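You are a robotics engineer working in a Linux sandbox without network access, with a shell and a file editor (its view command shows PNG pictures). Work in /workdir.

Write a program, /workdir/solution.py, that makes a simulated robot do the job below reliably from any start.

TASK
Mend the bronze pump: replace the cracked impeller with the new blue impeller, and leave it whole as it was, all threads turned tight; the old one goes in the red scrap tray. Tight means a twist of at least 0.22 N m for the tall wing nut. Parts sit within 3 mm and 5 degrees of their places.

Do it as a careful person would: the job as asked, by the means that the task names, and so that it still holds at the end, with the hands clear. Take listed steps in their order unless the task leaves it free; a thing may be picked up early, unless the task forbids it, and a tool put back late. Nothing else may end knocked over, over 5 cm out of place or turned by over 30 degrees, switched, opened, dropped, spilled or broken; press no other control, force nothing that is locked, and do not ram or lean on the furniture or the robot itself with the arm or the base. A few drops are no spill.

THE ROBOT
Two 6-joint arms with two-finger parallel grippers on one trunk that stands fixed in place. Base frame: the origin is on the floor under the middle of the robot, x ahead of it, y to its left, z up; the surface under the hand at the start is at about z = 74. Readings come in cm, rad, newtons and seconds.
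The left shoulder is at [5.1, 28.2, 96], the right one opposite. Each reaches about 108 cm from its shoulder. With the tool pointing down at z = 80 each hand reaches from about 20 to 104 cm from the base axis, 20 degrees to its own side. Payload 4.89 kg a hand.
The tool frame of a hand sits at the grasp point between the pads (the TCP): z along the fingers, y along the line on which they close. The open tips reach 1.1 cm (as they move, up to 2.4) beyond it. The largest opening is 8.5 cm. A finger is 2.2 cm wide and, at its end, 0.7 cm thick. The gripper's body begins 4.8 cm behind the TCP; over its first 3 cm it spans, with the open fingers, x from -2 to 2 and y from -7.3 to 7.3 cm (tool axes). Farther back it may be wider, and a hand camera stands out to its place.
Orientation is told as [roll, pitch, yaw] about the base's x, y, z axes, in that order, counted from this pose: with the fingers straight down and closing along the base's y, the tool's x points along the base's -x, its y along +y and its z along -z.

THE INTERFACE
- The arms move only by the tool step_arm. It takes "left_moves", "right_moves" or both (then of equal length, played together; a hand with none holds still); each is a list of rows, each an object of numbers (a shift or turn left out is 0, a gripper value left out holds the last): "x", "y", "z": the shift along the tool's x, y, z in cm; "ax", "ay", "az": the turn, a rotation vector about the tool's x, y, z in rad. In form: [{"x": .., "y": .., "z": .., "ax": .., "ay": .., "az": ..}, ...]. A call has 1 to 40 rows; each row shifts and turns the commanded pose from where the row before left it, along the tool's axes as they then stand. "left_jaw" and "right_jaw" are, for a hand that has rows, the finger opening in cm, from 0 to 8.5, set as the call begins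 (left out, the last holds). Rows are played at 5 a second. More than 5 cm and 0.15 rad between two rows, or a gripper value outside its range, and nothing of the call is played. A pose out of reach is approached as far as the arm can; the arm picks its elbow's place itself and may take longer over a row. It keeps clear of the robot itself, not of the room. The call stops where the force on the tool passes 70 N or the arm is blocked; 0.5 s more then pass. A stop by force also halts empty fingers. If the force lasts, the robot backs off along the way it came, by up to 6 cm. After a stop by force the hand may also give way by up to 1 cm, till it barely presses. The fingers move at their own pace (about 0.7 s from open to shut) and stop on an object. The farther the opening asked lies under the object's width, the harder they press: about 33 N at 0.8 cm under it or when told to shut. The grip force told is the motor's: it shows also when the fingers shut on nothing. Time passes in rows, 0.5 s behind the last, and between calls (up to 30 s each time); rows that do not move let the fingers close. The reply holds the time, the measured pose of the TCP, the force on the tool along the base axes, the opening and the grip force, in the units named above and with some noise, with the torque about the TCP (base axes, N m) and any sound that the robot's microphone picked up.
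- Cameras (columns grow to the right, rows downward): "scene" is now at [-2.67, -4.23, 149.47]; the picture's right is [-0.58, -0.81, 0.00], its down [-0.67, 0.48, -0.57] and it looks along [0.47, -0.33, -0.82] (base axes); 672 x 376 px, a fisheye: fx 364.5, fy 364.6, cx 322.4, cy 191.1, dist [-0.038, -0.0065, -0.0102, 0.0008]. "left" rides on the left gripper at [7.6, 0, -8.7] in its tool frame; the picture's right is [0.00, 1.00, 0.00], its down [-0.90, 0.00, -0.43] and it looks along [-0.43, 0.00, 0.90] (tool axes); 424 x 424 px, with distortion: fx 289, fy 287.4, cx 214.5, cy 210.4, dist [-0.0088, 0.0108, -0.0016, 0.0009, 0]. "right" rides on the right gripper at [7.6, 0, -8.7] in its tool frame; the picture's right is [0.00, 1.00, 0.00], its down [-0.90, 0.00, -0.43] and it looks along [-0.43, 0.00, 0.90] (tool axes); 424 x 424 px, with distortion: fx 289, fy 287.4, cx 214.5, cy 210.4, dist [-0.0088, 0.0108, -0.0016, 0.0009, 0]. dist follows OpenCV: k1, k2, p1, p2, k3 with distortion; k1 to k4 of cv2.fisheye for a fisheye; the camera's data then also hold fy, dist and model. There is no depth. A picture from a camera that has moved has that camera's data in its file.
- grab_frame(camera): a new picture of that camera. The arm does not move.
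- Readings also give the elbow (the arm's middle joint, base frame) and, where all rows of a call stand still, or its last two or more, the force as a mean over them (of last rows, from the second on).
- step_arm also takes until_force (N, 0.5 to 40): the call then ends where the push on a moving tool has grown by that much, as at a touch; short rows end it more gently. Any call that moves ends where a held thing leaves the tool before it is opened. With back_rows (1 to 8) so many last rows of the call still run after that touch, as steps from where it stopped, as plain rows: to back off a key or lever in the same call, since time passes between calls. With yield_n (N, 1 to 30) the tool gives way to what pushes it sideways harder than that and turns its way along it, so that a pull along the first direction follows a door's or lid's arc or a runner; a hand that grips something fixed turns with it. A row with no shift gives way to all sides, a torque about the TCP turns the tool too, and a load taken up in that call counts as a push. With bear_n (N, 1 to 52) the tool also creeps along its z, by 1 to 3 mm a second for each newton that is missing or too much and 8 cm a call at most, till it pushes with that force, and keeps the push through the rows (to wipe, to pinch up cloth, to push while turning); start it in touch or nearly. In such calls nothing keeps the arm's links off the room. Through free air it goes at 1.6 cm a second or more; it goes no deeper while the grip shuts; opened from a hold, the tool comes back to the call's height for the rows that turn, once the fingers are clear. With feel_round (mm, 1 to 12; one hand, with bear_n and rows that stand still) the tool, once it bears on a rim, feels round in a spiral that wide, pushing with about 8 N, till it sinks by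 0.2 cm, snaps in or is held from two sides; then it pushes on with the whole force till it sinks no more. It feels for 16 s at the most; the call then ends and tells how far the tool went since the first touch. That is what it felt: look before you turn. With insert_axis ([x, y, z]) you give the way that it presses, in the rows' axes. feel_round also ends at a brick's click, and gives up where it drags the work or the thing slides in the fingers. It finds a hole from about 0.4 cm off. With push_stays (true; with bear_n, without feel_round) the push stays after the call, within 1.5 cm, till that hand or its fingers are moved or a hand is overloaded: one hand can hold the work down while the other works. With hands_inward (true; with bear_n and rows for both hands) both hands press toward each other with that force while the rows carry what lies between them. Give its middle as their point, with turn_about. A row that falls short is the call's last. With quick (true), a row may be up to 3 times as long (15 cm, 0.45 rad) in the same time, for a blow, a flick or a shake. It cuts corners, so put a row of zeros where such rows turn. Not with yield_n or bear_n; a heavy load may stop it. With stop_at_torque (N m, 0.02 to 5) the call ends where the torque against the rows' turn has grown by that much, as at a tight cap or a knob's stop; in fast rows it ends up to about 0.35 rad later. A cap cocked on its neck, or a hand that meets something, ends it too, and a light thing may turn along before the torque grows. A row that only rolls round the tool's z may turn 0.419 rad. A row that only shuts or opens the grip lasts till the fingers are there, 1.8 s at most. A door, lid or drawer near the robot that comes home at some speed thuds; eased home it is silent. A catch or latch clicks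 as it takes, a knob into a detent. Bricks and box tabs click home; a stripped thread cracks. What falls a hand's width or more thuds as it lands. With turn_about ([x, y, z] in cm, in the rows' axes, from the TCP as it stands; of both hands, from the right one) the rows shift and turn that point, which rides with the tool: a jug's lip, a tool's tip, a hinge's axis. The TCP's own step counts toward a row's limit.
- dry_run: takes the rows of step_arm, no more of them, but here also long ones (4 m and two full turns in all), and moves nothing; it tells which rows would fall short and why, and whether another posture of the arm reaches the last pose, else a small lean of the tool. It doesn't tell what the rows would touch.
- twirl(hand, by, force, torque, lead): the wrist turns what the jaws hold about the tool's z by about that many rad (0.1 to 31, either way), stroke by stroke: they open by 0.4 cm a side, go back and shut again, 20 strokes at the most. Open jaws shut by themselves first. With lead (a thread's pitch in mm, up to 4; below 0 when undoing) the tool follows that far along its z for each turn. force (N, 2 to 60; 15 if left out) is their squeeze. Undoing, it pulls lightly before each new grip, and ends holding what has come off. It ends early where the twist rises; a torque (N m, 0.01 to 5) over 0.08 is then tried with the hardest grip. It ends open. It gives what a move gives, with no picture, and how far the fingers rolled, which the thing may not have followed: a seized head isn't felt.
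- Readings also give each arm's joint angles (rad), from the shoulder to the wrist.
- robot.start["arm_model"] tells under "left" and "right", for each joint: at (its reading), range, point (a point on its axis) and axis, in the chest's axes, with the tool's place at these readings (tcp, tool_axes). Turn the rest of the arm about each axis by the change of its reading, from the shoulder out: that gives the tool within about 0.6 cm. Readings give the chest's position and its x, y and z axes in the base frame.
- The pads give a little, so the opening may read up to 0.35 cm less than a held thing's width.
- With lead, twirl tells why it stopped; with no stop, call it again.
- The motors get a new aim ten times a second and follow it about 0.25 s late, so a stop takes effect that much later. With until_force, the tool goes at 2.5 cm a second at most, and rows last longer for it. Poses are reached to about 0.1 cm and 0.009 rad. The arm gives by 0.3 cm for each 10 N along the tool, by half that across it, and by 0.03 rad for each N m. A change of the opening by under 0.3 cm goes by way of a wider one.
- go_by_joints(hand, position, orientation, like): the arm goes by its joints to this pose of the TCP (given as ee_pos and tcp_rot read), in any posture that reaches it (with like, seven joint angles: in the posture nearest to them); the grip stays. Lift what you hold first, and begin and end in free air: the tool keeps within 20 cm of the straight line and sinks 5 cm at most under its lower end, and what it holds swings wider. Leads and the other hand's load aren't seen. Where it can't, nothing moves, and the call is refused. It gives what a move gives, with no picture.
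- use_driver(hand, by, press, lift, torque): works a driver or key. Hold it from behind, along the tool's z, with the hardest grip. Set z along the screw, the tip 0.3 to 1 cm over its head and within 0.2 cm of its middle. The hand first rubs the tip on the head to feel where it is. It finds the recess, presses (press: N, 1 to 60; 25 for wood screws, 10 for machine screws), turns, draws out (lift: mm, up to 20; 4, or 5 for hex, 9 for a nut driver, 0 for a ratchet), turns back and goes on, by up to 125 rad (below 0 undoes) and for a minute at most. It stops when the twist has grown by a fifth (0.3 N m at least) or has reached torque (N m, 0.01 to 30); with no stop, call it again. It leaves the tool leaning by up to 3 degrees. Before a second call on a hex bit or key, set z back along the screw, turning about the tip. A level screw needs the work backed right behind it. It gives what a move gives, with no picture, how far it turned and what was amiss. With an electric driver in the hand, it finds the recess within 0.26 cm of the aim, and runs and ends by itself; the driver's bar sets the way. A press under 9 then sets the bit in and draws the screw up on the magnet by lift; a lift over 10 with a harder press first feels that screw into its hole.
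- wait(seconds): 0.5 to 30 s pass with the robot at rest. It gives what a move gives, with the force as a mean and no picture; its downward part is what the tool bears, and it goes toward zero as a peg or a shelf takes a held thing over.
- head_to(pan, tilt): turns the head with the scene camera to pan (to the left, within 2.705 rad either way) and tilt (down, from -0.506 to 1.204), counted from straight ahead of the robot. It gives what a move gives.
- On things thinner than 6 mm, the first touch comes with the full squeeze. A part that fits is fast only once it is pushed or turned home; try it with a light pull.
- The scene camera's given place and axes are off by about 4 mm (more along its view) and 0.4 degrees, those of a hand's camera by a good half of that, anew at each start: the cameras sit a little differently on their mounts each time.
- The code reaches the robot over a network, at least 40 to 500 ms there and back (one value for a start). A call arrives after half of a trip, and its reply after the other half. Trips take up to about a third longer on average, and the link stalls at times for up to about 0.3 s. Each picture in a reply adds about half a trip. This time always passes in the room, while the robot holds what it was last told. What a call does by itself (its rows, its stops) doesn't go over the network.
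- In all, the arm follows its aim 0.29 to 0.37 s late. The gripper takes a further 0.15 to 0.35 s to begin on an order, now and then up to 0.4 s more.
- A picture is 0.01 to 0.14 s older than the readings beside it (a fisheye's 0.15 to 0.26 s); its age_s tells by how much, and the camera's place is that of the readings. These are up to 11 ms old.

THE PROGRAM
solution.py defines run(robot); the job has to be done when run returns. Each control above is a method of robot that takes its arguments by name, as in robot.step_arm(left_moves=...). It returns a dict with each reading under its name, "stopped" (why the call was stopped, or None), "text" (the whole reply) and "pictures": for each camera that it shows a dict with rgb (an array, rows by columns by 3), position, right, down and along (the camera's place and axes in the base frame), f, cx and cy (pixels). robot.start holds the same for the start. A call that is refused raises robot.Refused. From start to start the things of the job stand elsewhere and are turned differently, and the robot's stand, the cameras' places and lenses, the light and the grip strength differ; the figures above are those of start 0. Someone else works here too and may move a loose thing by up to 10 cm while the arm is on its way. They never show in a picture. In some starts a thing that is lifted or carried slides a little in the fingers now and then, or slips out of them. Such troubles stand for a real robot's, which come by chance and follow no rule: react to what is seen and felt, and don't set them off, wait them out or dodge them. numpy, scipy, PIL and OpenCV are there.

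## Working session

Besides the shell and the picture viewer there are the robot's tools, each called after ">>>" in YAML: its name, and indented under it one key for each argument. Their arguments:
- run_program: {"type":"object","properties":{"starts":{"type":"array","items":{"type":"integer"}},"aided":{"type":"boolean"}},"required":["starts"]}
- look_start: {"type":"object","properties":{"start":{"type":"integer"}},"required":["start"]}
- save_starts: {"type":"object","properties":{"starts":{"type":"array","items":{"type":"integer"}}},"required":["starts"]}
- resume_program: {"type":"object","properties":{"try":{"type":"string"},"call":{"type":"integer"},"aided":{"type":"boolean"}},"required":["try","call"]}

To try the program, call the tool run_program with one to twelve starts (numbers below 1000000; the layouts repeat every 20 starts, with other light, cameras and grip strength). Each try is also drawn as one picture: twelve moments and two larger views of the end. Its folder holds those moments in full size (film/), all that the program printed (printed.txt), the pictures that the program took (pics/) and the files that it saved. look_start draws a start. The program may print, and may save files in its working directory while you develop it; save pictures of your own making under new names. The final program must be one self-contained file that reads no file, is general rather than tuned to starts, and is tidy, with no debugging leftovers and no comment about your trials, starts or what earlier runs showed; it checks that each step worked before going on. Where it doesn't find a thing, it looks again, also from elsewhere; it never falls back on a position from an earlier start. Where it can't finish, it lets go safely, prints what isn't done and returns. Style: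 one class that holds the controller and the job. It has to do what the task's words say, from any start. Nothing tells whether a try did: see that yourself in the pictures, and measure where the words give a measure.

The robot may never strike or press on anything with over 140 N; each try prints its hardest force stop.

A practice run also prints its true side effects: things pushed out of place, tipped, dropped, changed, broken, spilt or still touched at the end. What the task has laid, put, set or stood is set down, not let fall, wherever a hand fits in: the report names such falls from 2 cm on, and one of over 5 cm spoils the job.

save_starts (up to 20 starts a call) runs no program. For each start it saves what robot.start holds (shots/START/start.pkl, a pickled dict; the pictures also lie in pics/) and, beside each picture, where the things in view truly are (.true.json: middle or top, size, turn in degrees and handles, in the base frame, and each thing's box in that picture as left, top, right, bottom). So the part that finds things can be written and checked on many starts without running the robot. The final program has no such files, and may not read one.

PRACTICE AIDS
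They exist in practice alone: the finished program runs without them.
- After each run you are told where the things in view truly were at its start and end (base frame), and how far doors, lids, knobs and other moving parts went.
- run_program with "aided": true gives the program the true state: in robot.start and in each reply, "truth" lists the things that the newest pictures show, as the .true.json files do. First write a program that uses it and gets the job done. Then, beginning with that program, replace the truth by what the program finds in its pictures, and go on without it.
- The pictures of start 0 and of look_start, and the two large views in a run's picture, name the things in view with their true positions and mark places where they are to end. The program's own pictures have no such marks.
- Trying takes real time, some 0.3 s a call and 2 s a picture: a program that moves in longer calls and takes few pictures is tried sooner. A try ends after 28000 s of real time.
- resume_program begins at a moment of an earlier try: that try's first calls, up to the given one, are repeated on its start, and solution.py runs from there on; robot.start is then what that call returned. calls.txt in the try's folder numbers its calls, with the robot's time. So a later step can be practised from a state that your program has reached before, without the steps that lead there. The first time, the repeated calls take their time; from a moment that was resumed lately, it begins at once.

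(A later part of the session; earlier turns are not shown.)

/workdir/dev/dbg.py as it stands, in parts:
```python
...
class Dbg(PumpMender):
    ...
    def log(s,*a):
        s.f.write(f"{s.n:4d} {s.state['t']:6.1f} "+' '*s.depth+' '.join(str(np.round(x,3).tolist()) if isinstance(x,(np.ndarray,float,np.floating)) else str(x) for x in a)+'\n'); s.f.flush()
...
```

```bash
cd /workdir && ls runs/013_start0 && sed -n 1,130p runs/013_start0/log.txt | cut -c1-215
```

```text
calls.txt
film
film.png
log.txt
pics
printed.txt
snap.pkl
solution.py
   0    0.0 ===== find the pump, the tray and the new impeller
   0    0.0 > spot pump
   1    0.0    q pump 0.29 [78.63, -64.716, 74.0] pic 1 err [16.93, -68.72, 0.05] yaw -0.6 tilt 0.0/0 true [61.7, 4.0, 78.0] -90.0
   1    0.0    q pump 0.67 [61.871, 2.803, 74.0] pic 1 err [0.17, -1.2, 0.05] yaw -0.3 tilt 0.0/0 true [61.7, 4.0, 78.0] -90.0
   1    0.0    q pump 0.27 [78.596, -64.122, 74.0] pic 1 err [16.9, -68.12, 0.05] yaw -7.6 tilt 0.0/0 true [61.7, 4.0, 78.0] -90.0
   1    0.0    q pump 0.16 [86.157, -77.925, 74.0] pic 1 err [24.46, -81.92, 0.05] yaw 15.0 tilt 0.0/0 true [61.7, 4.0, 78.0] -90.0
   1    0.0    q pump 0.43 [36.536, -112.803, 74.0] pic 1 err [-25.16, -116.8, 0.05] yaw -89.5 tilt 0.0/0 true [61.7, 4.0, 78.0] -90.0
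   1    0.0    q pump 0.41 [76.104, -5.699, 74.0] pic 1 err [14.4, -9.7, 0.05] yaw -1.6 tilt 0.0/0 true [61.7, 4.0, 78.0] -90.0
   1    0.0    q pump 0.34 [29.824, -89.228, 74.0] pic 1 err [-31.88, -93.23, 0.05] yaw 36.8 tilt 0.0/0 true [61.7, 4.0, 78.0] -90.0
   1    0.0    q pump 0.11 [95.685, 22.66, 74.0] pic 1 err [33.99, 18.66, 0.05] yaw -73.4 tilt 0.0/0 true [61.7, 4.0, 78.0] -90.0
   1    0.0 < spot True
   1    0.0 > spot scrap tray
   1    0.0    q scrap tray 0.45 [68.809, -66.337, 74.0] pic 1 err [6.11, -42.84, 0.0] yaw -54.8 tilt 0.0/0 true [62.7, -23.5, 75.6] -90.0
   1    0.0    q scrap tray 0.88 [62.689, -24.295, 74.0] pic 1 err [-0.01, -0.8, 0.0] yaw -0.5 tilt 0.0/0 true [62.7, -23.5, 75.6] -90.0
   1    0.0    q scrap tray 0.55 [31.686, -94.392, 74.0] pic 1 err [-31.01, -70.89, 0.0] yaw -90.0 tilt 0.0/0 true [62.7, -23.5, 75.6] -90.0
   1    0.0    q scrap tray 0.38 [71.51, -68.746, 74.0] pic 1 err [8.81, -45.25, 0.0] yaw -60.3 tilt 0.0/0 true [62.7, -23.5, 75.6] -90.0
   1    0.0    q scrap tray 0.66 [60.281, -24.273, 74.0] pic 1 err [-2.42, -0.77, 0.0] yaw -0.2 tilt 0.0/0 true [62.7, -23.5, 75.6] -90.0
   1    0.0    q scrap tray 0.28 [65.34, -60.036, 74.0] pic 1 err [2.64, -36.54, 0.0] yaw -59.3 tilt 0.0/0 true [62.7, -23.5, 75.6] -90.0
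   1    0.0    q scrap tray 0.49 [35.712, -106.303, 74.0] pic 1 err [-26.99, -82.8, 0.0] yaw -0.1 tilt 0.0/0 true [62.7, -23.5, 75.6] -90.0
   1    0.0    q scrap tray 0.21 [68.341, -25.085, 74.0] pic 1 err [5.64, -1.59, 0.0] yaw -11.2 tilt 0.0/0 true [62.7, -23.5, 75.6] -90.0
   1    0.0 < spot True
   1    0.0 > spot new impeller
   1    0.0    q new impeller 0.11 [32.494, -114.483, 74.0] pic 1 err [-24.71, -103.08, 0.0] yaw 2.2 tilt 0.0/0 true [57.2, -11.4, 75.8] 144.0
   1    0.0    q new impeller 0.42 [57.224, -12.581, 74.0] pic 1 err [0.02, -1.18, 0.0] yaw 1.6 tilt 0.0/0 true [57.2, -11.4, 75.8] 144.0
   1    0.0    q new impeller 0.07 [43.456, -114.295, 74.0] pic 1 err [-13.74, -102.9, 0.0] yaw -0.9 tilt 0.0/0 true [57.2, -11.4, 75.8] 144.0
   1    0.0    q new impeller 0.1 [41.869, -114.618, 74.0] pic 1 err [-15.33, -103.22, 0.0] yaw 11.9 tilt 0.0/0 true [57.2, -11.4, 75.8] 144.0
   1    0.0    q new impeller 0.13 [67.808, -40.678, 74.0] pic 1 err [10.61, -29.28, 0.0] yaw 19.3 tilt 0.0/0 true [57.2, -11.4, 75.8] 144.0
   1    0.0    q new impeller -0.03 [55.42, -48.139, 74.0] pic 1 err [-1.78, -36.74, 0.0] yaw -26.3 tilt 0.0/0 true [57.2, -11.4, 75.8] 144.0
   1    0.0    q new impeller 0.02 [29.576, -110.069, 74.0] pic 1 err [-27.62, -98.67, 0.0] yaw 28.1 tilt 0.0/0 true [57.2, -11.4, 75.8] 144.0
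   1    0.0    q new impeller 0.11 [57.517, -52.138, 74.0] pic 1 err [0.32, -40.74, 0.0] yaw 27.7 tilt 0.0/0 true [57.2, -11.4, 75.8] 144.0
   1    0.0 < spot True
   2    8.0 play 9 None  [48.04, 37.95, 104.03, 0.0, 0.0, 0.0] F [0.3, 0.1, 0.3] Mz 0.01 w 8.5 g 0.1 
   3    9.5 play 2 None  [64.25, -35.24, 107.43, 0.0, 0.0, 0.0] F [-0.4, -0.2, -0.3] Mz 0.03 w 8.5 g 0.0 
   4   14.1 play 17 8.5  [52.14, 2.84, 105.32, 0.0, 0.0, 0.0] F [-0.3, 0.5, -1.1] Mz 0.05 w 8.5 g 0.0 
   5   14.1   q pump 0.77 [61.726, 4.156, 74.0] pic 5 err [0.03, 0.16, 0.05] yaw -0.3 tilt 0.0/0 true [61.7, 4.0, 78.0] -90.0
   5   14.1   q pump 0.23 [79.623, -1.803, 74.0] pic 5 err [17.92, -5.8, 0.05] yaw 56.2 tilt 0.0/0 true [61.7, 4.0, 78.0] -90.0
   5   14.1   q pump 0.32 [79.328, 9.242, 74.0] pic 5 err [17.63, 5.24, 0.05] yaw -2.0 tilt 0.0/0 true [61.7, 4.0, 78.0] -90.0
   5   14.1   q pump 0.07 [60.659, -26.533, 74.0] pic 5 err [-1.04, -30.53, 0.05] yaw -63.5 tilt 0.0/0 true [61.7, 4.0, 78.0] -90.0
   5   14.1   q pump 0.23 [76.889, -2.982, 74.0] pic 5 err [15.19, -6.98, 0.05] yaw -21.1 tilt 0.0/0 true [61.7, 4.0, 78.0] -90.0
   5   14.1   q pump 0.0 [100.202, 29.332, 74.0] pic 5 err [38.5, 25.33, 0.05] yaw -90.0 tilt 0.0/0 true [61.7, 4.0, 78.0] -90.0
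   6   18.9 play 8 None  [56.9, 3.91, 93.99, 0.0, 0.0, 0.0] F [0.8, 0.6, 0.4] Mz -0.02 w 8.5 g 0.1 
   8   24.9 play 20 None  [60.7, 0.09, 89.51, -0.002, -0.196, 1.3] F [0.3, -0.2, -0.7] Mz 0.02 w 8.5 g 0.0 
  10   31.0 play 20 None  [55.45, 4.17, 87.19, 0.005, -0.501, -0.004] F [0.7, 0.0, -0.7] Mz -0.02 w 8.5 g 0.0 
  12   37.2 play 20 None  [60.62, 8.02, 89.5, -0.002, -0.199, -1.298] F [-0.1, 0.3, 1.1] Mz -0.01 w 8.5 g 0.1 
  14   43.4 play 20 None  [61.45, 4.07, 88.35, -0.002, 0.097, -0.005] F [-0.5, 0.1, -0.4] Mz 0.0 w 8.5 g 0.0 
  15   43.4   q pump 0.81 [61.687, 4.082, 74.017] pic 15 err [-0.01, 0.08, 0.07] yaw -0.0 tilt 0.0/0 true [61.7, 4.0, 78.0] -90.0
  15   43.4   q pump 0.79 [61.687, 4.082, 74.017] pic 15 err [-0.01, 0.08, 0.07] yaw -0.0 tilt 0.0/0 true [61.7, 4.0, 78.0] -90.0
  15   43.4   q pump 0.81 [61.687, 4.082, 74.017] pic 15 err [-0.01, 0.08, 0.07] yaw -0.0 tilt 0.0/0 true [61.7, 4.0, 78.0] -90.0
  15   43.4   q pump 0.74 [61.687, 4.082, 74.017] pic 15 err [-0.01, 0.08, 0.07] yaw -0.0 tilt 0.0/0 true [61.7, 4.0, 78.0] -90.0
  15   43.4   q pump 0.85 [61.687, 4.082, 74.017] pic 15 err [-0.01, 0.08, 0.07] yaw -0.0 tilt 0.0/0 true [61.7, 4.0, 78.0] -90.0
  15   43.4 mount right [0.1, -0.032, -0.175] [0.04, -0.222, -0.291] table 74.017
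  15   43.4 ===== take off the first wing nut
  15   43.4 > unscrew first wing nut
  15   43.4  > locate first wing nut
  15   43.4   > inspect first wing nut
  16   47.0    play 4 4.8  [61.41, 8.64, 89.99, 0.001, 0.003, 0.002] F [0.5, -0.8, 0.1] Mz 0.01 w 4.83 g 0.2 
  17   47.0      q pump 0.83 [61.668, 4.076, 74.017] pic 17 err [-0.03, 0.08, 0.07] yaw -0.0 tilt 0.0/0 true [61.7, 4.0, 78.0] -90.0
  17   47.0      q first wing nut 0.61 [61.694, 8.67, 81.117] pic 17 err [-0.01, 0.07, 0.07] yaw -0.0 tilt 0.0/0 true [61.7, 8.6, 82.5] -90.0
  17   47.0   < inspect True
  17   47.0  > grasp first wing nut
  18   50.0   play 3 4.8  [61.73, 8.66, 88.02, 0.003, 0.003, 0.002] F [-0.4, 1.2, -0.1] Mz -0.02 w 4.8 g 0.1 
  19   51.5   play 2 None  [61.72, 8.67, 88.03, -0.002, -0.003, 0.002] F [0.0, -0.2, -0.8] Mz 0.02 w 4.8 g 0.1 
  20   54.5   play 9 None {'until_force': 4} [61.72, 8.66, 84.97, -0.002, -0.003, -0.007] F [-0.2, -0.3, 0.1] Mz -0.03 w 4.8 g 0.0 
  21   54.5     q first wing nut 0.61 [61.701, 8.647, 81.117] pic 21 err [0.0, 0.05, 0.07] yaw -0.1 tilt 0.0/0 true [61.7, 8.6, 82.5] -90.0
  22   56.8   play 2 None  [61.7, 8.65, 85.06, 0.004, 0.004, 0.002] F [0.0, -0.5, -1.2] Mz 0.02 w 4.8 g 0.0 
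  23   58.5   play 2 None  [61.7, 8.67, 84.97, -0.004, -0.004, 0.002] F [-0.2, 0.4, -0.1] Mz 0.02 w 4.85 g 0.1 
  24   61.5   play 4 2.7  [61.7, 8.62, 85.0, -0.005, -0.002, 0.002] F [-1.6, -2.9, 0.6] Mz -0.01 w 3.53 g 32.3 
  25   64.4  play 9 2.7  [61.7, 8.62, 85.02, -0.002, 0.002, 1.558] F [-1.1, -3.9, 0.9] Mz -0.01 w 3.53 g 32.7 
  25   64.4  > on_thread
  26   66.4   play 4 None  [61.7, 8.63, 85.02, -0.002, 0.004, 1.561] F [-0.8, -1.6, -2.6] Mz -0.05 w 3.53 g 32.5 
  26   66.4  < on_thread True
  27   70.9  play 13 4.8  [61.69, 8.7, 85.18, 0.0, 0.0, -1.564] F [0.1, -1.0, -1.3] Mz 0.02 w 4.86 g 0.0 
  28   74.7  play 13 2.7  [61.71, 8.5, 85.21, 0.0, 0.002, 1.567] F [-1.7, -6.3, 2.4] Mz -0.04 w 3.57 g 32.2 
  28   74.7  > on_thread
  29   76.6   play 4 None  [61.71, 8.49, 85.21, -0.002, 0.0, 1.571] F [-1.7, -6.7, -0.7] Mz 0.02 w 3.57 g 32.1 
  30   78.6   play 4 None  [61.71, 8.49, 85.21, -0.002, 0.0, 1.571] F [-0.9, -4.8, -4.8] Mz -0.02 w 3.57 g 31.8 
  30   78.6  < on_thread True
  31   83.1  play 13 4.8  [61.7, 8.69, 85.49, 0.0, 0.0, -1.573] F [-0.3, 0.4, 0.3] Mz 0.01 w 4.89 g 0.1 
  32   86.9  play 13 2.7  [61.71, 8.52, 85.15, 0.0, 0.002, 1.571] F [-2.3, -2.6, 1.1] Mz -0.03 w 3.57 g 32.5 
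  32   86.9  > on_thread
  33   88.8   play 4 None  [61.71, 8.53, 85.16, 0.002, 0.003, 1.574] F [0.4, -2.4, -3.9] Mz -0.04 w 3.57 g 32.0 
  33   88.8  < on_thread True
  34   93.4  play 13 4.8  [61.67, 8.65, 85.4, 0.003, 0.004, -1.571] F [0.0, -0.4, -0.1] Mz 0.01 w 4.83 g 0.1 
  35   97.2  play 13 2.7  [61.72, 8.61, 85.23, 0.0, 0.0, 1.569] F [-0.8, -0.2, -0.1] Mz -0.04 w 3.57 g 32.5 
  35   97.2  > on_thread
  36   99.1   play 4 None  [61.72, 8.61, 85.23, 0.003, 0.0, 1.571] F [-1.6, -3.1, -1.8] Mz 0.01 w 3.57 g 32.5 
  37  101.0   play 4 None  [61.73, 8.61, 85.23, 0.005, 0.0, 1.571] F [-1.3, -2.5, -5.8] Mz 0.01 w 3.57 g 32.0 
  37  101.0  < on_thread True
  38  105.6  play 13 4.8  [61.72, 8.61, 85.52, -0.005, 0.0, -1.573] F [-0.1, -0.2, 0.1] Mz -0.03 w 4.85 g 0.1 
  39  109.3  play 13 2.7  [61.69, 8.64, 85.3, 0.0, 0.005, 1.573] F [-2.4, -3.3, 0.5] Mz -0.03 w 3.57 g 32.4 
  39  109.3  > on_thread
  40  111.2   play 4 None  [61.68, 8.64, 85.3, 0.0, 0.005, 1.573] F [-0.6, 0.6, -6.8] Mz 0.06 w 3.57 g 31.9 
  40  111.2  < on_thread True
  41  115.8  play 13 4.8  [61.71, 8.68, 85.48, 0.001, 0.0, -1.574] F [0.8, 0.1, 0.2] Mz 0.0 w 4.85 g 0.0 
  42  119.5  play 13 2.7  [61.69, 8.56, 85.33, 0.0, 0.007, 1.571] F [0.0, -3.0, 0.4] Mz -0.06 w 3.55 g 32.0 
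  42  119.5  > on_thread
  43  121.5   play 4 None  [61.7, 8.56, 85.34, 0.0, 0.009, 1.576] F [-0.7, -3.2, -3.2] Mz 0.0 w 3.55 g 32.0 
  43  121.5  < on_thread True
  44  126.2  play 13 4.8  [61.66, 8.69, 85.49, 0.002, 0.0, -1.576] F [-0.5, -0.1, 1.2] Mz 0.0 w 4.86 g 0.1 
  45  130.0  play 13 2.7  [61.71, 8.59, 85.48, 0.003, 0.002, 1.569] F [-1.0, -0.8, 0.6] Mz -0.01 w 3.56 g 32.3 
  45  130.0  > on_thread
  46  131.9   play 4 None  [61.72, 8.59, 85.48, 0.003, 0.004, 1.571] F [-1.5, -1.6, -1.1] Mz -0.05 w 3.56 g 32.3 
  47  133.8   play 4 None  [61.72, 8.59, 85.48, 0.005, 0.004, 1.571] F [-1.7, -2.7, -7.4] Mz -0.03 w 3.56 g 31.9 
  47  133.8  < on_thread True
  48  138.9  play 13 4.8  [61.77, 8.58, 85.81, -0.002, 0.0, -1.569] F [0.0, 0.4, 0.2] Mz 0.01 w 4.85 g 0.0 
  49  142.6  play 13 2.7  [61.69, 8.6, 85.4, -0.002, 0.004, 1.571] F [0.5, -3.6, 1.0] Mz -0.03 w 3.53 g 32.3 
  49  142.6  > on_thread
  50  144.6   play 4 None  [61.69, 8.6, 85.4, -0.002, 0.004, 1.574] F [3.5, -0.7, -3.4] Mz -0.02 w 3.53 g 32.6 
  50  144.6  < on_thread True
  51  149.1  play 13 4.8  [61.69, 8.67, 85.55, 0.002, -0.005, -1.576] F [-0.7, -0.7, 0.3] Mz 0.01 w 4.84 g 0.0 
  52  152.9  play 13 2.7  [61.7, 8.57, 85.53, -0.002, 0.002, 1.576] F [0.6, -4.2, 0.6] Mz -0.03 w 3.55 g 32.1 
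  52  152.9  > on_thread
  53  154.9   play 4 None  [61.71, 8.57, 85.53, 0.0, 0.004, 1.578] F [-1.1, -2.5, -3.5] Mz -0.02 w 3.55 g 32.2 
  53  154.9  < on_thread True
  54  159.4  play 13 4.8  [61.68, 8.68, 85.71, -0.002, 0.005, -1.578] F [0.3, 0.5, -0.5] Mz -0.01 w 4.83 g 0.0 
  55  163.2  play 13 2.7  [61.7, 8.61, 85.56, -0.002, 0.0, 1.574] F [-2.0, -1.9, -0.3] Mz -0.04 w 3.56 g 26.8 
  55  163.2  > on_thread
  56  165.1   play 4 None  [61.7, 8.61, 85.56, 0.0, 0.0, 1.578] F [-1.7, -2.0, -0.4] Mz -0.06 w 3.56 g 26.4 
  57  167.1   play 4 None  [61.7, 8.61, 85.56, 0.002, 0.0, 1.576] F [0.0, -2.2, -5.8] Mz 0.03 w 3.56 g 26.1 
  57  167.1  < on_thread True
  58  171.7  play 13 4.8  [61.75, 8.64, 85.89, -0.001, -0.002, -1.571] F [-0.8, 0.7, 0.0] Mz -0.03 w 4.9 g 0.1 
  59  175.5  play 13 2.7  [61.72, 8.6, 85.76, -0.005, 0.0, 1.558] F [1.6, -1.4, 3.0] Mz -0.03 w 3.6 g 26.1 
  59  175.5  > on_thread
  60  177.4   play 4 None  [61.72, 8.61, 85.76, -0.005, 0.0, 1.562] F [2.3, -1.4, 1.1] Mz -0.02 w 3.6 g 25.8 
  61  179.3   play 4 None  [61.72, 8.6, 85.76, -0.003, 0.0, 1.564] F [0.3, -0.8, -5.9] Mz -0.06 w 3.6 g 26.6 
  61  179.3  < on_thread True
  62  184.4  play 13 4.8  [61.67, 8.64, 85.95, 0.0, 0.0, -1.566] F [0.6, -0.2, 0.3] Mz -0.01 w 4.87 g 0.0 
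  63  188.1  play 13 2.7  [61.72, 8.61, 85.71, 0.0, 0.0, 1.566] F [-0.3, 0.0, 3.1] Mz 0.02 w 3.53 g 31.8 
  63  188.1  > on_thread
  64  190.1   play 4 None  [61.71, 8.61, 85.71, 0.0, 0.002, 1.568] F [2.9, -0.4, -2.3] Mz -0.02 w 3.53 g 32.1 
```

```bash
cd /workdir && cat > dev/lg.sh <<'EOF'
#!/bin/sh
# lg.sh dir from to
awk -v a=$2 -v b=$3 '$1>=a && $1<=b' runs/$1/log.txt | grep -v -e '> on_thread' -e '> inspect' -e '< inspect True' | sed -e 's/, /,/g' -e 's/  */ /g' -e 's/ g [-0-9.]*//' -e "s/'until_force'/uf/" -e 's/ true .*//' -e 's/ None//' | cut -c1-${4:-190}
EOF
chmod +x dev/lg.sh; dev/lg.sh 013_start0 64 82; echo ...; dev/lg.sh 013_start0 130 262
```

```text
 64 190.1 play 4 [61.71,8.61,85.71,0.0,0.002,1.568] F [2.9,-0.4,-2.3] Mz -0.02 w 3.53 
 65 192.0 play 4 [61.72,8.61,85.71,0.002,0.002,1.568] F [0.0,-0.1,-6.0] Mz -0.02 w 3.53 
 65 192.0 < on_thread True
 66 196.5 play 13 4.8 [61.7,8.62,85.98,-0.004,0.0,-1.569] F [-0.1,0.0,-1.3] Mz 0.0 w 4.84 
 67 200.2 play 13 2.7 [61.71,8.6,85.64,-0.002,0.005,1.571] F [-1.1,-4.3,0.6] Mz 0.0 w 3.57 
 68 202.2 play 4 [61.68,8.6,85.79,-0.002,0.005,1.574] F [-1.4,-3.8,0.0] Mz 0.0 w 3.57 
 69 204.1 play 4 [61.69,8.67,86.05,-0.002,0.0,1.567] F [-0.2,-0.1,-0.3] Mz -0.04 w 3.57 
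 69 204.1 < on_thread False
 70 205.9 play 3 {uf: 5} [61.7,8.69,86.55,-0.002,0.001,1.576] F [0.3,-0.2,-0.5] Mz 0.0 w 3.57 
 70 205.9 > park
 71 211.8 play 23 [61.7,17.07,79.45,0.0,-0.002,-0.003] F [0.0,0.6,0.7] Mz 0.02 w 3.57 
 72 211.8 q first wing nut 0.23 [61.708,17.07,75.55] pic 72 err [-0.1,0.07,0.1] yaw -2.1 tilt 0.2/1
 72 211.8 q first wing nut 0.38 [62.09,17.097,75.286] pic 72 err [0.23,0.11,-0.17] yaw -0.0 tilt 2.3/1
 72 211.8 hold shift [-0.382,0.028,0.265] deg [0.522,-2.165,-2.054]
 73 214.1 play 2 [61.43,17.01,79.64,0.005,0.039,-0.032] F [0.0,0.5,0.0] Mz -0.01 w 3.57 
 74 215.8 play 3 {uf: 4} [61.44,16.99,78.92,0.005,0.038,-0.04] F [0.8,-0.8,-0.1] Mz -0.01 w 3.57 
 75 219.1 play 13 {uf: 3.0} [61.47,16.99,77.98,0.005,0.038,-0.038] F [0.7,0.6,0.6] Mz 0.03 w 3.57 stopped in row 11 (right hand): the force on the tool changed by as much as was asked; the c
 75 219.1 > release
 76 221.5 play 4 4.8 [61.49,17.09,77.98,0.005,0.038,-0.038] F [0.5,0.3,-0.3] Mz 0.0 w 4.85 
 77 223.2 play 3 [61.45,17.03,81.98,0.005,0.038,-0.04] F [0.2,0.2,0.1] Mz 0.0 w 4.85 
 77 223.2 ===== take off the second wing nut
 77 223.2 > unscrew second wing nut
 77 223.2 > locate second wing nut
 78 226.6 play 11 4.8 [61.39,-0.55,89.98,0.007,-0.003,0.003] F [0.0,-0.7,0.2] Mz -0.01 w 4.85 
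 79 226.6 q pump 0.82 [61.686,4.125,74.017] pic 79 err [-0.01,0.12,0.07] yaw 0.0 tilt 0.0/0
 79 226.6 q second wing nut 0.56 [61.707,-0.491,81.117] pic 79 err [0.01,0.11,0.07] yaw -0.3 tilt 0.0/0
 79 226.6 > grasp second wing nut
 80 229.6 play 3 4.8 [61.77,-0.47,88.02,-0.002,0.002,-0.005] F [-0.5,-0.5,0.6] Mz -0.03 w 4.85 
 81 231.2 play 2 [61.71,-0.54,88.0,0.0,0.002,-0.005] F [-0.1,-0.5,0.4] Mz -0.03 w 4.85 
 82 232.7 play 2 [61.76,-0.47,88.02,-0.002,0.002,-0.005] F [-0.7,0.6,0.5] Mz -0.01 w 4.85 
...
 130 372.6 play 4 [61.73,-0.57,85.81,0.002,-0.003,1.569] F [1.0,0.2,-2.4] Mz -0.03 w 3.55 
 130 372.6 < on_thread True
 131 376.8 play 13 4.8 [61.75,-0.52,85.91,0.0,0.005,-1.571] F [0.0,0.5,0.7] Mz -0.02 w 4.83 
 132 380.6 play 13 2.7 [61.73,-0.58,85.73,0.0,0.004,1.572] F [1.7,-1.4,3.0] Mz -0.01 w 3.54 
 133 382.5 play 4 [61.73,-0.58,85.73,0.0,0.005,1.576] F [3.1,-0.9,-1.5] Mz -0.05 w 3.54 
 134 384.5 play 4 [61.73,-0.58,85.73,0.0,0.005,1.576] F [3.9,-0.1,-6.2] Mz -0.01 w 3.54 
 134 384.5 < on_thread True
 135 389.0 play 13 4.8 [61.7,-0.54,86.03,0.002,0.0,-1.574] F [-0.2,-0.5,-1.5] Mz -0.01 w 4.86 
 136 392.8 play 13 2.7 [61.73,-0.5,85.76,-0.002,0.005,1.571] F [1.2,-2.5,2.3] Mz -0.01 w 3.54 
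 137 394.8 play 4 [61.72,-0.48,85.77,0.0,0.009,1.574] F [0.8,-2.9,-1.3] Mz -0.03 w 3.54 
 138 396.8 play 4 [61.74,-0.5,85.91,0.002,0.009,1.572] F [-0.6,-1.8,-1.0] Mz -0.03 w 3.54 
 138 396.8 < on_thread False
 139 398.7 play 4 {uf: 5} [61.66,-0.43,86.79,-0.005,-0.002,1.572] F [0.2,0.2,-1.2] Mz -0.04 w 3.54 
 139 398.7 > park
 140 404.5 play 23 [50.72,-0.76,79.41,0.004,0.011,0.003] F [-0.1,0.3,-0.1] Mz -0.02 w 3.54 
 141 404.5 q second wing nut 0.31 [50.677,-0.745,75.51] pic 141 err [-0.02,0.05,0.16] yaw -2.1 tilt 0.2/1
 141 404.5 q second wing nut 0.43 [50.986,-0.677,75.139] pic 141 err [0.24,0.12,-0.21] yaw -0.0 tilt 2.0/1
 141 404.5 hold shift [-0.314,0.065,0.368] deg [-0.099,-2.098,-2.059]
 142 406.9 play 2 [50.56,-0.99,79.79,0.003,0.043,-0.038] F [-0.7,-0.1,-0.4] Mz -0.01 w 3.54 
 143 408.6 play 3 {uf: 4} [50.51,-0.91,78.99,-0.004,0.049,-0.04] F [0.4,-0.1,0.5] Mz 0.04 w 3.54 
 144 411.5 play 12 {uf: 3.0} [50.56,-0.91,78.12,0.0,0.046,-0.038] F [0.9,0.5,0.7] Mz 0.01 w 3.54 stopped in row 10 (right hand): the force on the tool changed by as much as was asked; the co
 144 411.5 > release
 145 413.9 play 4 4.8 [50.59,-0.87,78.13,0.0,0.046,-0.038] F [-0.2,0.3,0.4] Mz 0.01 w 4.74 
 146 415.7 play 3 [50.52,-0.95,82.09,0.0,0.046,-0.038] F [-0.6,-0.7,-0.9] Mz 0.02 w 4.74 
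 146 415.7 ===== take off the cover
 146 415.7 > locate cover
 147 418.6 play 9 4.6 [61.55,4.16,89.01,0.002,0.005,0.0] F [0.5,-0.2,0.7] Mz 0.01 w 4.59 
 148 418.6 q pump 0.86 [61.688,4.166,74.017] pic 148 err [-0.01,0.07,0.07] yaw 0.1 tilt 0.0/0
 148 418.6 q cover 0.88 [61.687,4.168,80.617] pic 148 err [-0.01,0.07,0.02] yaw 0.1 tilt 0.0/0
 148 418.6 > grasp cover 
 149 421.5 play 3 4.6 [61.74,4.23,86.66,-0.003,-0.004,0.0] F [0.0,-1.1,0.0] Mz -0.02 w 4.57 
 150 423.1 play 2 [61.68,4.14,86.65,-0.003,-0.004,0.0] F [0.7,-0.5,0.2] Mz -0.02 w 4.59 
 151 426.1 play 9 {uf: 4} [61.65,4.13,83.77,0.002,0.005,0.0] F [0.3,0.1,-0.6] Mz 0.03 w 4.55 
 152 426.1 q cover 0.74 [61.721,4.139,80.617] pic 152 err [0.02,0.04,0.02] yaw -0.1 tilt 0.0/0
 153 428.4 play 2 [61.64,4.12,83.62,0.002,0.005,0.0] F [0.3,0.1,-0.7] Mz 0.01 w 4.55 
 154 430.0 play 2 [61.77,4.16,83.63,0.003,-0.007,0.0] F [-0.5,0.2,-0.7] Mz -0.02 w 4.59 
 155 432.3 play 4 1.8 [61.76,4.13,83.64,0.002,-0.007,0.0] F [-0.5,-1.1,0.4] Mz 0.03 w 3.27 
 156 434.6 play 6 {uf: 15} [61.78,4.2,85.82,0.003,-0.007,0.0] F [-0.5,0.0,-2.3] Mz 0.0 w 3.27 
 156 434.6 > park
 157 438.1 play 11 [46.76,10.11,78.58,0.003,-0.007,0.0] F [-0.2,-0.1,-2.0] Mz -0.02 w 3.27 
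 158 438.1 q cover 0.79 [46.721,10.119,75.557] pic 158 err [0.02,0.02,0.06] yaw -0.1 tilt 0.1/0
 158 438.1 q cover 0.82 [46.727,10.205,75.548] pic 158 err [0.03,0.11,0.05] yaw -0.2 tilt 0.4/0
 158 438.1 hold shift [-0.006,0.086,0.009] deg [0.189,0.408,0.113]
 159 440.7 play 3 {uf: 4} [46.7,10.02,77.76,0.003,-0.007,0.0] F [0.7,0.3,-2.1] Mz 0.04 w 3.27 
 160 443.6 play 13 {uf: 3.0} [46.68,10.16,77.05,0.003,-0.007,0.0] F [-0.7,-0.1,-3.1] Mz 0.02 w 3.27 stopped in row 10 (right hand): the force on the tool changed by as much as was asked; the
 160 443.6 > release
 161 446.0 play 4 4.6 [46.69,10.16,77.07,0.003,-0.007,0.0] F [-0.7,0.1,-0.1] Mz -0.03 w 4.65 
 162 447.7 play 3 [46.7,10.24,81.05,0.003,-0.007,0.0] F [0.0,-0.2,0.7] Mz 0.02 w 4.65 
 162 447.7 ===== put the old impeller in the scrap tray
 162 447.7 > locate scrap tray
 163 452.8 play 19 8.5 [58.96,-24.28,90.41,0.0,0.0,0.002] F [0.0,0.1,0.9] Mz -0.03 w 8.5 
 164 452.8 q scrap tray 0.94 [62.697,-23.431,74.017] pic 164 err [-0.0,0.07,0.02] yaw 0.0 tilt 0.0/0
 164 452.8 > locate old impeller
 165 457.6 play 14 3.6 [61.43,4.19,87.47,0.0,0.0,0.0] F [0.3,-0.7,-0.7] Mz -0.04 w 3.59 
 166 457.6 q pump 0.82 [61.696,4.163,74.017] pic 166 err [-0.0,0.06,0.07] yaw 0.1 tilt 0.0/0
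 166 457.6 q old impeller 0.55 [61.706,4.166,78.217] pic 166 err [0.01,0.07,0.02] yaw -0.9 tilt 0.0/0
 166 457.6 > grasp old impeller 
 167 460.3 play 3 3.6 [61.75,4.17,86.12,0.0,0.0,0.002] F [-0.4,0.2,1.0] Mz -0.03 w 3.59 
 168 461.8 play 2 [61.75,4.17,86.12,0.0,0.0,0.0] F [-0.6,-0.4,0.5] Mz 0.0 w 3.59 
 169 463.4 play 2 [61.69,4.23,86.13,0.0,0.0,0.002] F [0.1,0.0,-0.6] Mz -0.02 w 3.59 
 170 466.4 play 9 {uf: 4} [61.7,4.1,83.06,0.0,0.0,0.0] F [0.3,1.4,0.0] Mz -0.03 w 3.59 
 171 466.4 q old impeller 0.54 [61.763,4.133,78.217] pic 171 err [0.06,0.03,0.02] yaw -0.9 tilt 0.0/0
 172 468.7 play 2 [61.7,4.1,83.07,0.0,0.0,0.0] F [0.0,-0.5,0.6] Mz 0.02 w 3.59 
 173 470.2 play 2 [61.84,4.12,83.15,0.0,0.0,0.0] F [0.2,-0.2,-0.4] Mz 0.0 w 3.59 
 174 472.8 play 4 0.5 [61.84,4.11,83.17,-0.002,0.0,-0.009] F [-0.1,-1.4,0.2] Mz 0.0 w 2.21 
 175 475.8 play 9 {uf: 25} [61.83,4.1,86.74,0.0,0.0,-0.009] F [0.4,-0.4,-0.3] Mz 0.05 w 2.21 
 176 479.9 play 14 [62.91,-23.41,83.3,-0.007,0.003,0.002] F [-0.4,-0.3,-0.5] Mz 0.03 w 2.21 
 177 479.9 q old impeller 0.51 [62.818,-23.445,78.347] pic 177 err [0.02,-0.04,0.05] yaw -1.3 tilt 0.3/0
 177 479.9 q old impeller 0.71 [62.81,-23.332,78.318] pic 177 err [0.01,0.07,0.02] yaw -1.4 tilt 0.2/0
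 177 479.9 hold shift [0.008,0.114,0.029] deg [-0.109,-0.201,0.097]
 177 479.9 q scrap tray 0.92 [62.636,-23.407,74.017] pic 177 err [-0.06,0.09,0.02] yaw -0.2 tilt 0.0/0
 178 482.3 play 2 [62.75,-23.4,83.16,0.001,0.0,0.002] F [0.1,0.1,-0.3] Mz 0.03 w 2.21 
 179 485.0 play 8 {uf: 4} [62.63,-23.32,80.15,-0.004,-0.007,0.002] F [0.2,0.4,-1.3] Mz -0.02 w 2.21 
 180 487.7 play 13 {uf: 3.0} [62.69,-23.45,79.36,0.0,0.0,0.001] F [0.8,-0.7,-0.3] Mz 0.03 w 2.21 stopped in row 8 (right hand): the force on the tool changed by as much as was asked; the com
 180 487.7 > release
 181 490.0 play 4 3.6 [62.68,-23.43,79.36,0.0,0.0,0.001] F [0.5,-0.1,0.2] Mz -0.01 w 3.66 
 182 491.8 play 3 [62.71,-23.55,83.35,0.0,0.0,0.001] F [-0.2,-0.5,0.3] Mz 0.01 w 3.66 
 182 491.8 ===== fit the new impeller
 182 491.8 > locate new impeller
 183 494.1 play 6 3.6 [56.95,-12.46,83.34,0.0,0.0,0.001] F [0.6,-0.2,0.4] Mz 0.01 w 3.66 
 184 494.1 q new impeller 0.78 [57.177,-11.275,74.017] pic 184 err [-0.02,0.13,0.02] yaw -0.4 tilt 0.0/0
 185 496.6 play 2 3.6 [56.98,-11.24,83.31,0.0,0.0,0.001] F [-0.1,0.1,-0.5] Mz -0.02 w 3.66 
 186 496.6 q new impeller 0.81 [57.193,-11.282,74.017] pic 186 err [-0.01,0.12,0.02] yaw -0.5 tilt 0.0/0
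 186 496.6 > grasp new impeller 
 187 499.4 play 4 3.6 [57.25,-11.29,81.9,0.0,0.0,-0.101] F [0.0,0.1,-0.1] Mz 0.01 w 3.66 
 188 500.9 play 2 [57.18,-11.24,81.91,0.0,0.0,-0.101] F [0.8,0.3,0.1] Mz 0.01 w 3.66 
 189 502.5 play 2 [57.18,-11.24,81.91,0.0,0.0,-0.093] F [0.3,-0.5,0.4] Mz 0.0 w 3.66 
 190 505.4 play 9 {uf: 4} [57.15,-11.46,78.99,0.0,0.002,-0.101] F [0.2,1.1,0.4] Mz 0.01 w 3.66 
 191 505.4 q new impeller 0.78 [57.228,-11.292,74.017] pic 191 err [0.03,0.11,0.02] yaw -0.7 tilt 0.0/0
 192 507.7 play 2 [57.28,-11.26,78.89,0.0,0.002,-0.101] F [0.1,1.3,-0.2] Mz 0.02 w 3.66 
 193 509.2 play 2 [57.19,-11.29,78.96,0.0,0.001,-0.092] F [0.2,0.2,0.5] Mz -0.03 w 3.66 
 194 511.6 play 4 0.5 [57.18,-11.29,78.96,-0.005,-0.005,-0.092] F [-0.8,-0.1,0.3] Mz 0.02 w 2.19 
 194 511.6 > offer 
 195 515.3 play 12 [61.73,4.19,87.08,0.002,-0.007,0.009] F [-0.2,-0.6,0.1] Mz -0.03 w 2.19 
 196 515.3 q new impeller 0.71 [61.788,4.2,82.137] pic 196 err [-0.02,-0.01,0.04] yaw -0.9 tilt 0.4/0
 196 515.3 q new impeller 0.76 [61.684,4.25,82.302] pic 196 err [-0.1,0.05,0.2] yaw -0.5 tilt 0.4/0
 196 515.3 hold shift [0.103,0.051,-0.166] deg [0.264,0.5,-0.384]
 196 515.3 q pump 0.8 [61.718,4.137,74.017] pic 196 err [0.02,0.04,0.07] yaw 0.1 tilt 0.0/0
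 197 517.8 play 2 [61.74,4.0,86.85,-0.005,-0.014,0.0] F [0.2,0.8,-0.3] Mz 0.0 w 2.19 
 198 519.4 play 2 [61.7,4.15,86.82,-0.003,-0.014,0.0] F [0.2,-0.2,0.0] Mz 0.0 w 2.19 
 199 519.4 q new impeller 0.73 [61.688,4.187,82.041] pic 199 err [-0.01,0.09,0.24] yaw -1.0 tilt 0.2/0
 199 519.4 q new impeller 0.76 [61.661,4.216,81.999] pic 199 err [-0.03,0.12,0.2] yaw -1.0 tilt 0.3/0
 199 519.4 hold shift [0.027,0.029,0.042] deg [0.001,0.268,0.023]
 199 519.4 q pump 0.8 [61.696,4.138,74.017] pic 199 err [-0.0,0.04,0.07] yaw 0.0 tilt 0.0/0
 200 521.9 play 2 [61.72,4.15,86.9,0.002,-0.007,0.009] F [0.3,-0.2,-0.5] Mz 0.01 w 2.19 
 201 523.5 play 2 [61.71,4.01,86.78,0.003,-0.019,-0.002] F [0.1,1.2,-0.3] Mz 0.03 w 2.19 
 202 525.8 play 22 {uf: 5} [61.71,4.01,85.95,0.003,-0.017,-0.002] F [-0.4,0.7,-0.1] Mz 0.0 w 2.19 stopped in row 7 (right hand): the force on the tool changed by as much as was asked; the co
 203 529.4 play 12 {'bear_n': 12} [61.76,4.06,83.07,0.0,-0.017,0.0] F [-6.1,-1.6,12.2] Mz 0.09 w 2.19 
 203 529.4 > release
 204 532.2 play 4 3.6 [61.75,4.05,83.07,0.0,-0.017,-0.003] F [-0.7,1.2,-0.2] Mz 0.0 w 3.57 
 205 533.9 play 3 [61.75,4.04,86.5,0.0,-0.017,-0.003] F [-0.2,-0.2,0.6] Mz 0.01 w 3.57 
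 205 533.9 ===== put the cover back
 205 533.9 > locate cover
 206 536.9 play 9 4.6 [46.39,10.11,82.42,-0.002,-0.004,-0.004] F [-0.3,0.0,-0.2] Mz 0.0 w 4.56 
 207 536.9 q cover 0.89 [46.641,10.239,74.027] pic 207 err [-0.06,0.04,0.03] yaw 0.1 tilt 0.0/0
 207 536.9 > grasp cover 
 208 539.5 play 3 4.6 [46.6,10.27,80.01,0.004,0.004,0.005] F [-0.2,-0.6,-0.4] Mz 0.0 w 4.56 
 209 541.0 play 2 [46.71,10.23,80.12,-0.002,-0.005,-0.004] F [0.1,-0.4,-0.2] Mz -0.03 w 4.56 
 210 542.6 play 2 [46.62,10.26,80.1,0.004,0.004,0.005] F [-0.5,0.0,-0.2] Mz -0.02 w 4.56 
 211 545.7 play 9 {uf: 4} [46.56,10.21,77.05,-0.003,0.0,-0.004] F [0.4,1.0,-0.4] Mz 0.04 w 4.56 
 212 545.7 q cover 0.84 [46.661,10.241,74.027] pic 212 err [-0.04,0.04,0.03] yaw 0.0 tilt 0.0/0
 213 547.9 play 2 [46.66,10.31,77.03,-0.003,0.002,-0.004] F [0.2,0.0,-0.1] Mz 0.0 w 4.56 
 214 549.5 play 2 [46.71,10.2,77.12,-0.003,0.001,0.005] F [-1.0,0.0,0.0] Mz 0.0 w 4.56 
 215 552.1 play 4 1.8 [46.7,10.19,77.13,0.004,-0.003,0.005] F [-0.6,-1.1,-0.6] Mz -0.01 w 3.29 
 215 552.1 > offer 
 216 555.5 play 11 [61.78,4.15,86.03,0.004,-0.003,0.005] F [-0.2,0.2,-2.5] Mz 0.02 w 3.29 
 217 555.5 q cover 0.75 [61.741,4.162,82.927] pic 217 err [0.04,-0.04,0.03] yaw 0.0 tilt 0.0/0
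 217 555.5 q cover 0.76 [61.753,4.257,82.956] pic 217 err [0.06,0.06,0.06] yaw -0.1 tilt 0.3/0
 217 555.5 hold shift [-0.013,0.094,-0.029] deg [0.252,0.207,0.18]
 217 555.5 q pump 0.85 [61.721,4.14,74.017] pic 217 err [0.02,0.04,0.07] yaw 0.1 tilt 0.0/0
 218 558.7 play 15 {uf: 5} [61.77,4.16,85.14,0.004,-0.003,0.005] F [0.1,0.5,-2.6] Mz 0.04 w 3.29 stopped in row 7 (right hand): the force on the tool changed by as much as was asked; the com
 219 562.2 play 12 {'bear_n': 12} [61.84,4.12,83.57,0.0,-0.007,0.009] F [0.1,-2.7,3.0] Mz 0.12 w 3.29 
 219 562.2 > release
 220 565.0 play 4 4.6 [61.83,4.12,83.57,-0.002,-0.007,0.009] F [0.1,0.0,0.1] Mz -0.02 w 4.64 
 221 566.7 play 3 [61.81,4.12,87.04,0.004,0.0,0.0] F [0.8,-0.4,-0.2] Mz 0.01 w 4.64 
 221 566.7 ===== screw on the first wing nut
 221 566.7 > start_thread first wing nut
 221 566.7 > locate first wing nut
 222 569.5 play 8 4.8 [61.42,17.04,82.7,0.0,0.002,0.0] F [0.1,-0.2,1.1] Mz 0.05 w 4.8 
 223 569.5 q first wing nut 0.28 [61.345,17.038,73.804] pic 223 err [-0.06,-0.06,-0.15] yaw -7.3 tilt 0.0/0
 223 569.5 < inspect False
 224 573.2 play 8 8.5 [56.27,17.02,94.43,-0.004,-0.005,-0.002] F [-0.5,0.7,0.0] Mz 0.02 w 8.5 
 225 573.2 q first wing nut 0.42 [50.365,-0.847,74.017] pic 225 err [-0.04,-0.05,0.07] yaw 1.5 tilt 0.0/0
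 225 573.2 q first wing nut 0.0 [90.215,27.704,74.017] pic 225 err [28.81,10.6,0.07] yaw -89.0 tilt 0.0/0
 225 573.2 q first wing nut 0.0 [99.066,34.895,74.017] pic 225 err [37.67,17.8,0.07] yaw -89.0 tilt 0.0/0
 225 573.2 q first wing nut 0.19 [59.706,17.4,74.96] pic 225 err [-0.3,0.07,-0.77] yaw -8.5 tilt 103.1/0
 225 573.2 q first wing nut 0.12 [86.189,21.316,74.96] pic 225 err [24.89,5.62,-0.77] yaw 87.0 tilt 103.1/0
 225 573.2 q first wing nut 0.0 [96.853,21.065,74.017] pic 225 err [35.45,3.97,0.07] yaw -89.0 tilt 0.0/0
 225 573.2 q first wing nut 0.0 [99.066,27.704,74.017] pic 225 err [37.67,10.6,0.07] yaw -89.0 tilt 0.0/0
 225 573.2 q first wing nut 0.0 [97.406,-16.552,74.017] pic 225 err [36.01,-33.65,0.07] yaw -89.0 tilt 0.0/0
 226 580.8 play 13 4.8 [50.14,-0.86,82.86,0.0,0.005,0.0] F [0.1,-0.3,-0.5] Mz 0.03 w 4.8 
 227 580.8 q first wing nut 0.27 [50.355,-0.754,74.017] pic 227 err [-0.05,0.05,0.07] yaw 2.7 tilt 0.0/0
 227 580.8 < inspect False
 228 587.2 play 21 8.5 [60.14,11.83,94.26,0.002,-0.003,1.306] F [0.4,-0.7,0.9] Mz -0.01 w 8.5 
 229 587.2 q first wing nut 0.27 [61.373,17.088,74.017] pic 229 err [-0.03,-0.01,0.07] yaw -1.1 tilt 0.0/0
 229 587.2 q first wing nut 0.0 [50.938,58.129,74.017] pic 229 err [-10.46,41.03,0.07] yaw -89.0 tilt 0.0/0
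 229 587.2 q first wing nut 0.02 [69.688,4.909,74.96] pic 229 err [7.02,-12.82,-0.77] yaw 27.5 tilt 103.1/0
 229 587.2 q first wing nut 0.0 [82.47,49.831,74.017] pic 229 err [21.07,32.73,0.07] yaw -89.0 tilt 0.0/0
 229 587.2 q first wing nut 0.0 [39.321,60.342,74.017] pic 229 err [-22.08,43.24,0.07] yaw -89.0 tilt 0.0/0
 229 587.2 q first wing nut 0.18 [72.823,-3.296,74.96] pic 229 err [12.69,-19.77,-0.77] yaw 27.5 tilt 103.1/0
 229 587.2 q first wing nut 0.0 [60.895,55.363,74.017] pic 229 err [-0.5,38.26,0.07] yaw -89.0 tilt 0.0/0
 229 587.2 q first wing nut 0.35 [78.699,28.761,74.017] pic 229 err [17.3,11.66,0.07] yaw -82.6 tilt 0.0/0
 230 596.9 play 21 4.8 [69.06,19.43,82.97,-0.002,0.0,0.0] F [-0.6,-0.2,0.2] Mz -0.01 w 4.8 
 231 596.9 q first wing nut 0.0 [78.699,28.761,74.017] pic 231 err [17.3,11.66,0.07] yaw 7.4 tilt 0.0/0
 231 596.9 < inspect False
 232 599.6 play 4 4.8 [61.04,17.09,82.93,0.0,-0.005,0.0] F [-0.3,0.5,-0.2] Mz 0.01 w 4.8 
 233 599.6 q first wing nut 0.42 [61.438,17.13,74.017] pic 233 err [0.04,0.03,0.07] yaw -0.2 tilt 0.0/0
 233 599.6 > grasp first wing nut 
 234 602.4 play 3 4.8 [61.51,17.16,80.84,0.002,0.002,-0.023] F [-1.1,-0.4,0.7] Mz 0.02 w 4.8 
 235 603.9 play 2 [61.5,17.18,80.98,0.002,0.002,-0.023] F [0.5,0.2,-0.1] Mz 0.0 w 4.8 
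 236 605.4 play 2 [61.38,17.15,80.91,-0.004,-0.005,-0.023] F [-0.3,0.1,-0.4] Mz -0.01 w 4.8 
 237 608.4 play 9 {uf: 4} [61.47,17.09,77.9,0.002,0.002,-0.023] F [0.6,0.6,0.1] Mz -0.03 w 4.8 
 238 608.4 q first wing nut 0.52 [61.469,17.134,74.017] pic 238 err [0.07,0.03,0.07] yaw -0.0 tilt 0.0/0
 239 610.7 play 2 [61.48,17.09,77.91,0.002,0.002,-0.014] F [-0.2,0.5,0.1] Mz -0.02 w 4.8 
 240 612.2 play 2 [61.42,17.15,78.01,0.002,0.002,-0.014] F [-0.8,0.7,-0.5] Mz -0.01 w 4.8 
 241 614.8 play 4 2.7 [61.44,17.14,78.0,-0.003,-0.005,-0.014] F [-0.1,0.8,0.0] Mz -0.01 w 3.54 
 241 614.8 > offer 
 242 617.8 play 9 [61.7,8.77,86.93,-0.005,-0.002,0.002] F [0.0,0.0,0.0] Mz -0.02 w 3.54 
 243 617.8 q first wing nut 0.34 [61.717,8.75,82.947] pic 243 err [0.02,-0.05,0.2] yaw -0.1 tilt 0.2/0
 243 617.8 q first wing nut 0.53 [61.738,8.809,82.733] pic 243 err [0.05,0.04,-0.02] yaw -0.5 tilt 1.3/0
 243 617.8 hold shift [-0.021,0.06,0.213] deg [1.033,0.496,0.451]
 243 617.8 q pump 0.83 [61.684,4.15,74.017] pic 243 err [-0.02,0.05,0.07] yaw -0.0 tilt 0.0/0
 244 620.3 play 2 [61.66,8.63,87.06,0.016,-0.016,0.01] F [0.3,0.2,0.5] Mz 0.01 w 3.54 
 245 621.8 play 2 [61.61,8.55,87.11,0.016,-0.016,0.01] F [0.7,-0.7,0.1] Mz 0.02 w 3.54 
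 246 621.8 q first wing nut 0.52 [61.705,8.678,82.916] pic 246 err [0.1,0.08,-0.03] yaw -1.1 tilt 0.1/1
 246 621.8 q first wing nut 0.53 [61.721,8.711,82.883] pic 246 err [0.11,0.09,-0.07] yaw -0.6 tilt 0.9/1
 246 621.8 hold shift [-0.016,0.032,0.034] deg [-0.801,-0.225,-0.477]
 246 621.8 q pump 0.82 [61.661,4.131,74.017] pic 246 err [-0.04,0.03,0.07] yaw -0.0 tilt 0.0/0
 247 626.2 play 16 {uf: 3.0} [61.68,8.63,85.84,0.016,-0.009,0.01] F [-0.4,0.2,1.1] Mz 0.02 w 3.54 stopped in row 13 (right hand): the force on the tool changed by as much as was asked; the c
 248 628.9 play 9 {'bear_n': 4} [61.66,8.58,85.59,0.003,-0.014,0.831] F [1.3,0.1,-0.9] Mz 0.03 w 2.48 stopped in row 9 (right hand): the held thing left the tool; the commanded pose is now t
 248 628.9 !!!!! the first wing nut slipped out of the fingers
 248 628.9 > recover
 249 631.2 play 4 3.78 [61.67,8.59,85.61,0.002,-0.014,0.811] F [0.3,0.0,-0.3] Mz 0.02 w 3.75 
 250 633.0 play 3 [61.59,8.56,90.63,0.002,-0.014,0.811] F [-0.1,-0.2,-0.6] Mz 0.02 w 3.75 
 250 633.0 > start_thread first wing nut
 250 633.0 > locate first wing nut
 251 636.6 play 12 4.8 [61.51,8.72,90.26,0.002,0.0,0.004] F [0.3,0.4,0.2] Mz 0.02 w 4.85 
 252 636.6 q first wing nut 0.55 [61.838,8.693,81.394] pic 252 err [0.14,0.01,-0.26] yaw 0.6 tilt 0.7/0
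 252 636.6 > grasp first wing nut 
 253 639.9 play 5 4.8 [61.79,8.7,88.31,0.002,0.0,-0.234] F [-0.1,-0.2,-0.2] Mz -0.01 w 4.85 
 254 641.4 play 2 [61.85,8.76,88.32,0.002,0.0,-0.234] F [-0.4,0.5,-0.5] Mz 0.01 w 4.85 
 255 644.3 play 9 {uf: 4} [61.81,8.72,85.21,0.002,0.0,-0.234] F [-0.8,-0.8,-0.3] Mz -0.01 w 4.85 
 256 644.3 q first wing nut 0.54 [61.924,8.641,81.394] pic 256 err [0.23,-0.04,-0.26] yaw -0.4 tilt 0.7/0
 257 646.6 play 2 [61.97,8.74,85.32,-0.007,0.004,-0.252] F [-0.5,0.5,-0.1] Mz -0.02 w 4.85 
 258 648.2 play 2 [61.96,8.72,85.31,0.002,0.002,-0.252] F [-0.3,0.6,-0.7] Mz 0.01 w 4.85 
 259 650.8 play 4 2.7 [61.88,8.64,85.32,-0.002,0.002,-0.252] F [-2.8,-2.9,1.6] Mz -0.02 w 3.54 
 259 650.8 > offer 
 260 652.9 play 5 [61.65,8.55,85.9,0.007,-0.002,-0.003] F [0.8,-4.5,-22.2] Mz -0.06 w 3.54 
 260 652.9 !!!!! the hand didn't get to [61.7 8.7 86.8 0. 0. -0. ]: it fell short
 260 652.9 > recover
 261 655.7 play 8 {uf: 25} [61.77,8.76,90.77,0.019,-0.011,-0.002] F [-0.6,-0.4,0.4] Mz 0.01 w 2.46 stopped in row 8 (right hand): the held thing left the tool; the commanded pose is now the 
 262 661.7 play 24 [48.04,-38.09,104.04,0.0,0.002,-0.002] F [-0.3,-0.9,0.1] Mz -0.01 w 2.78 
```

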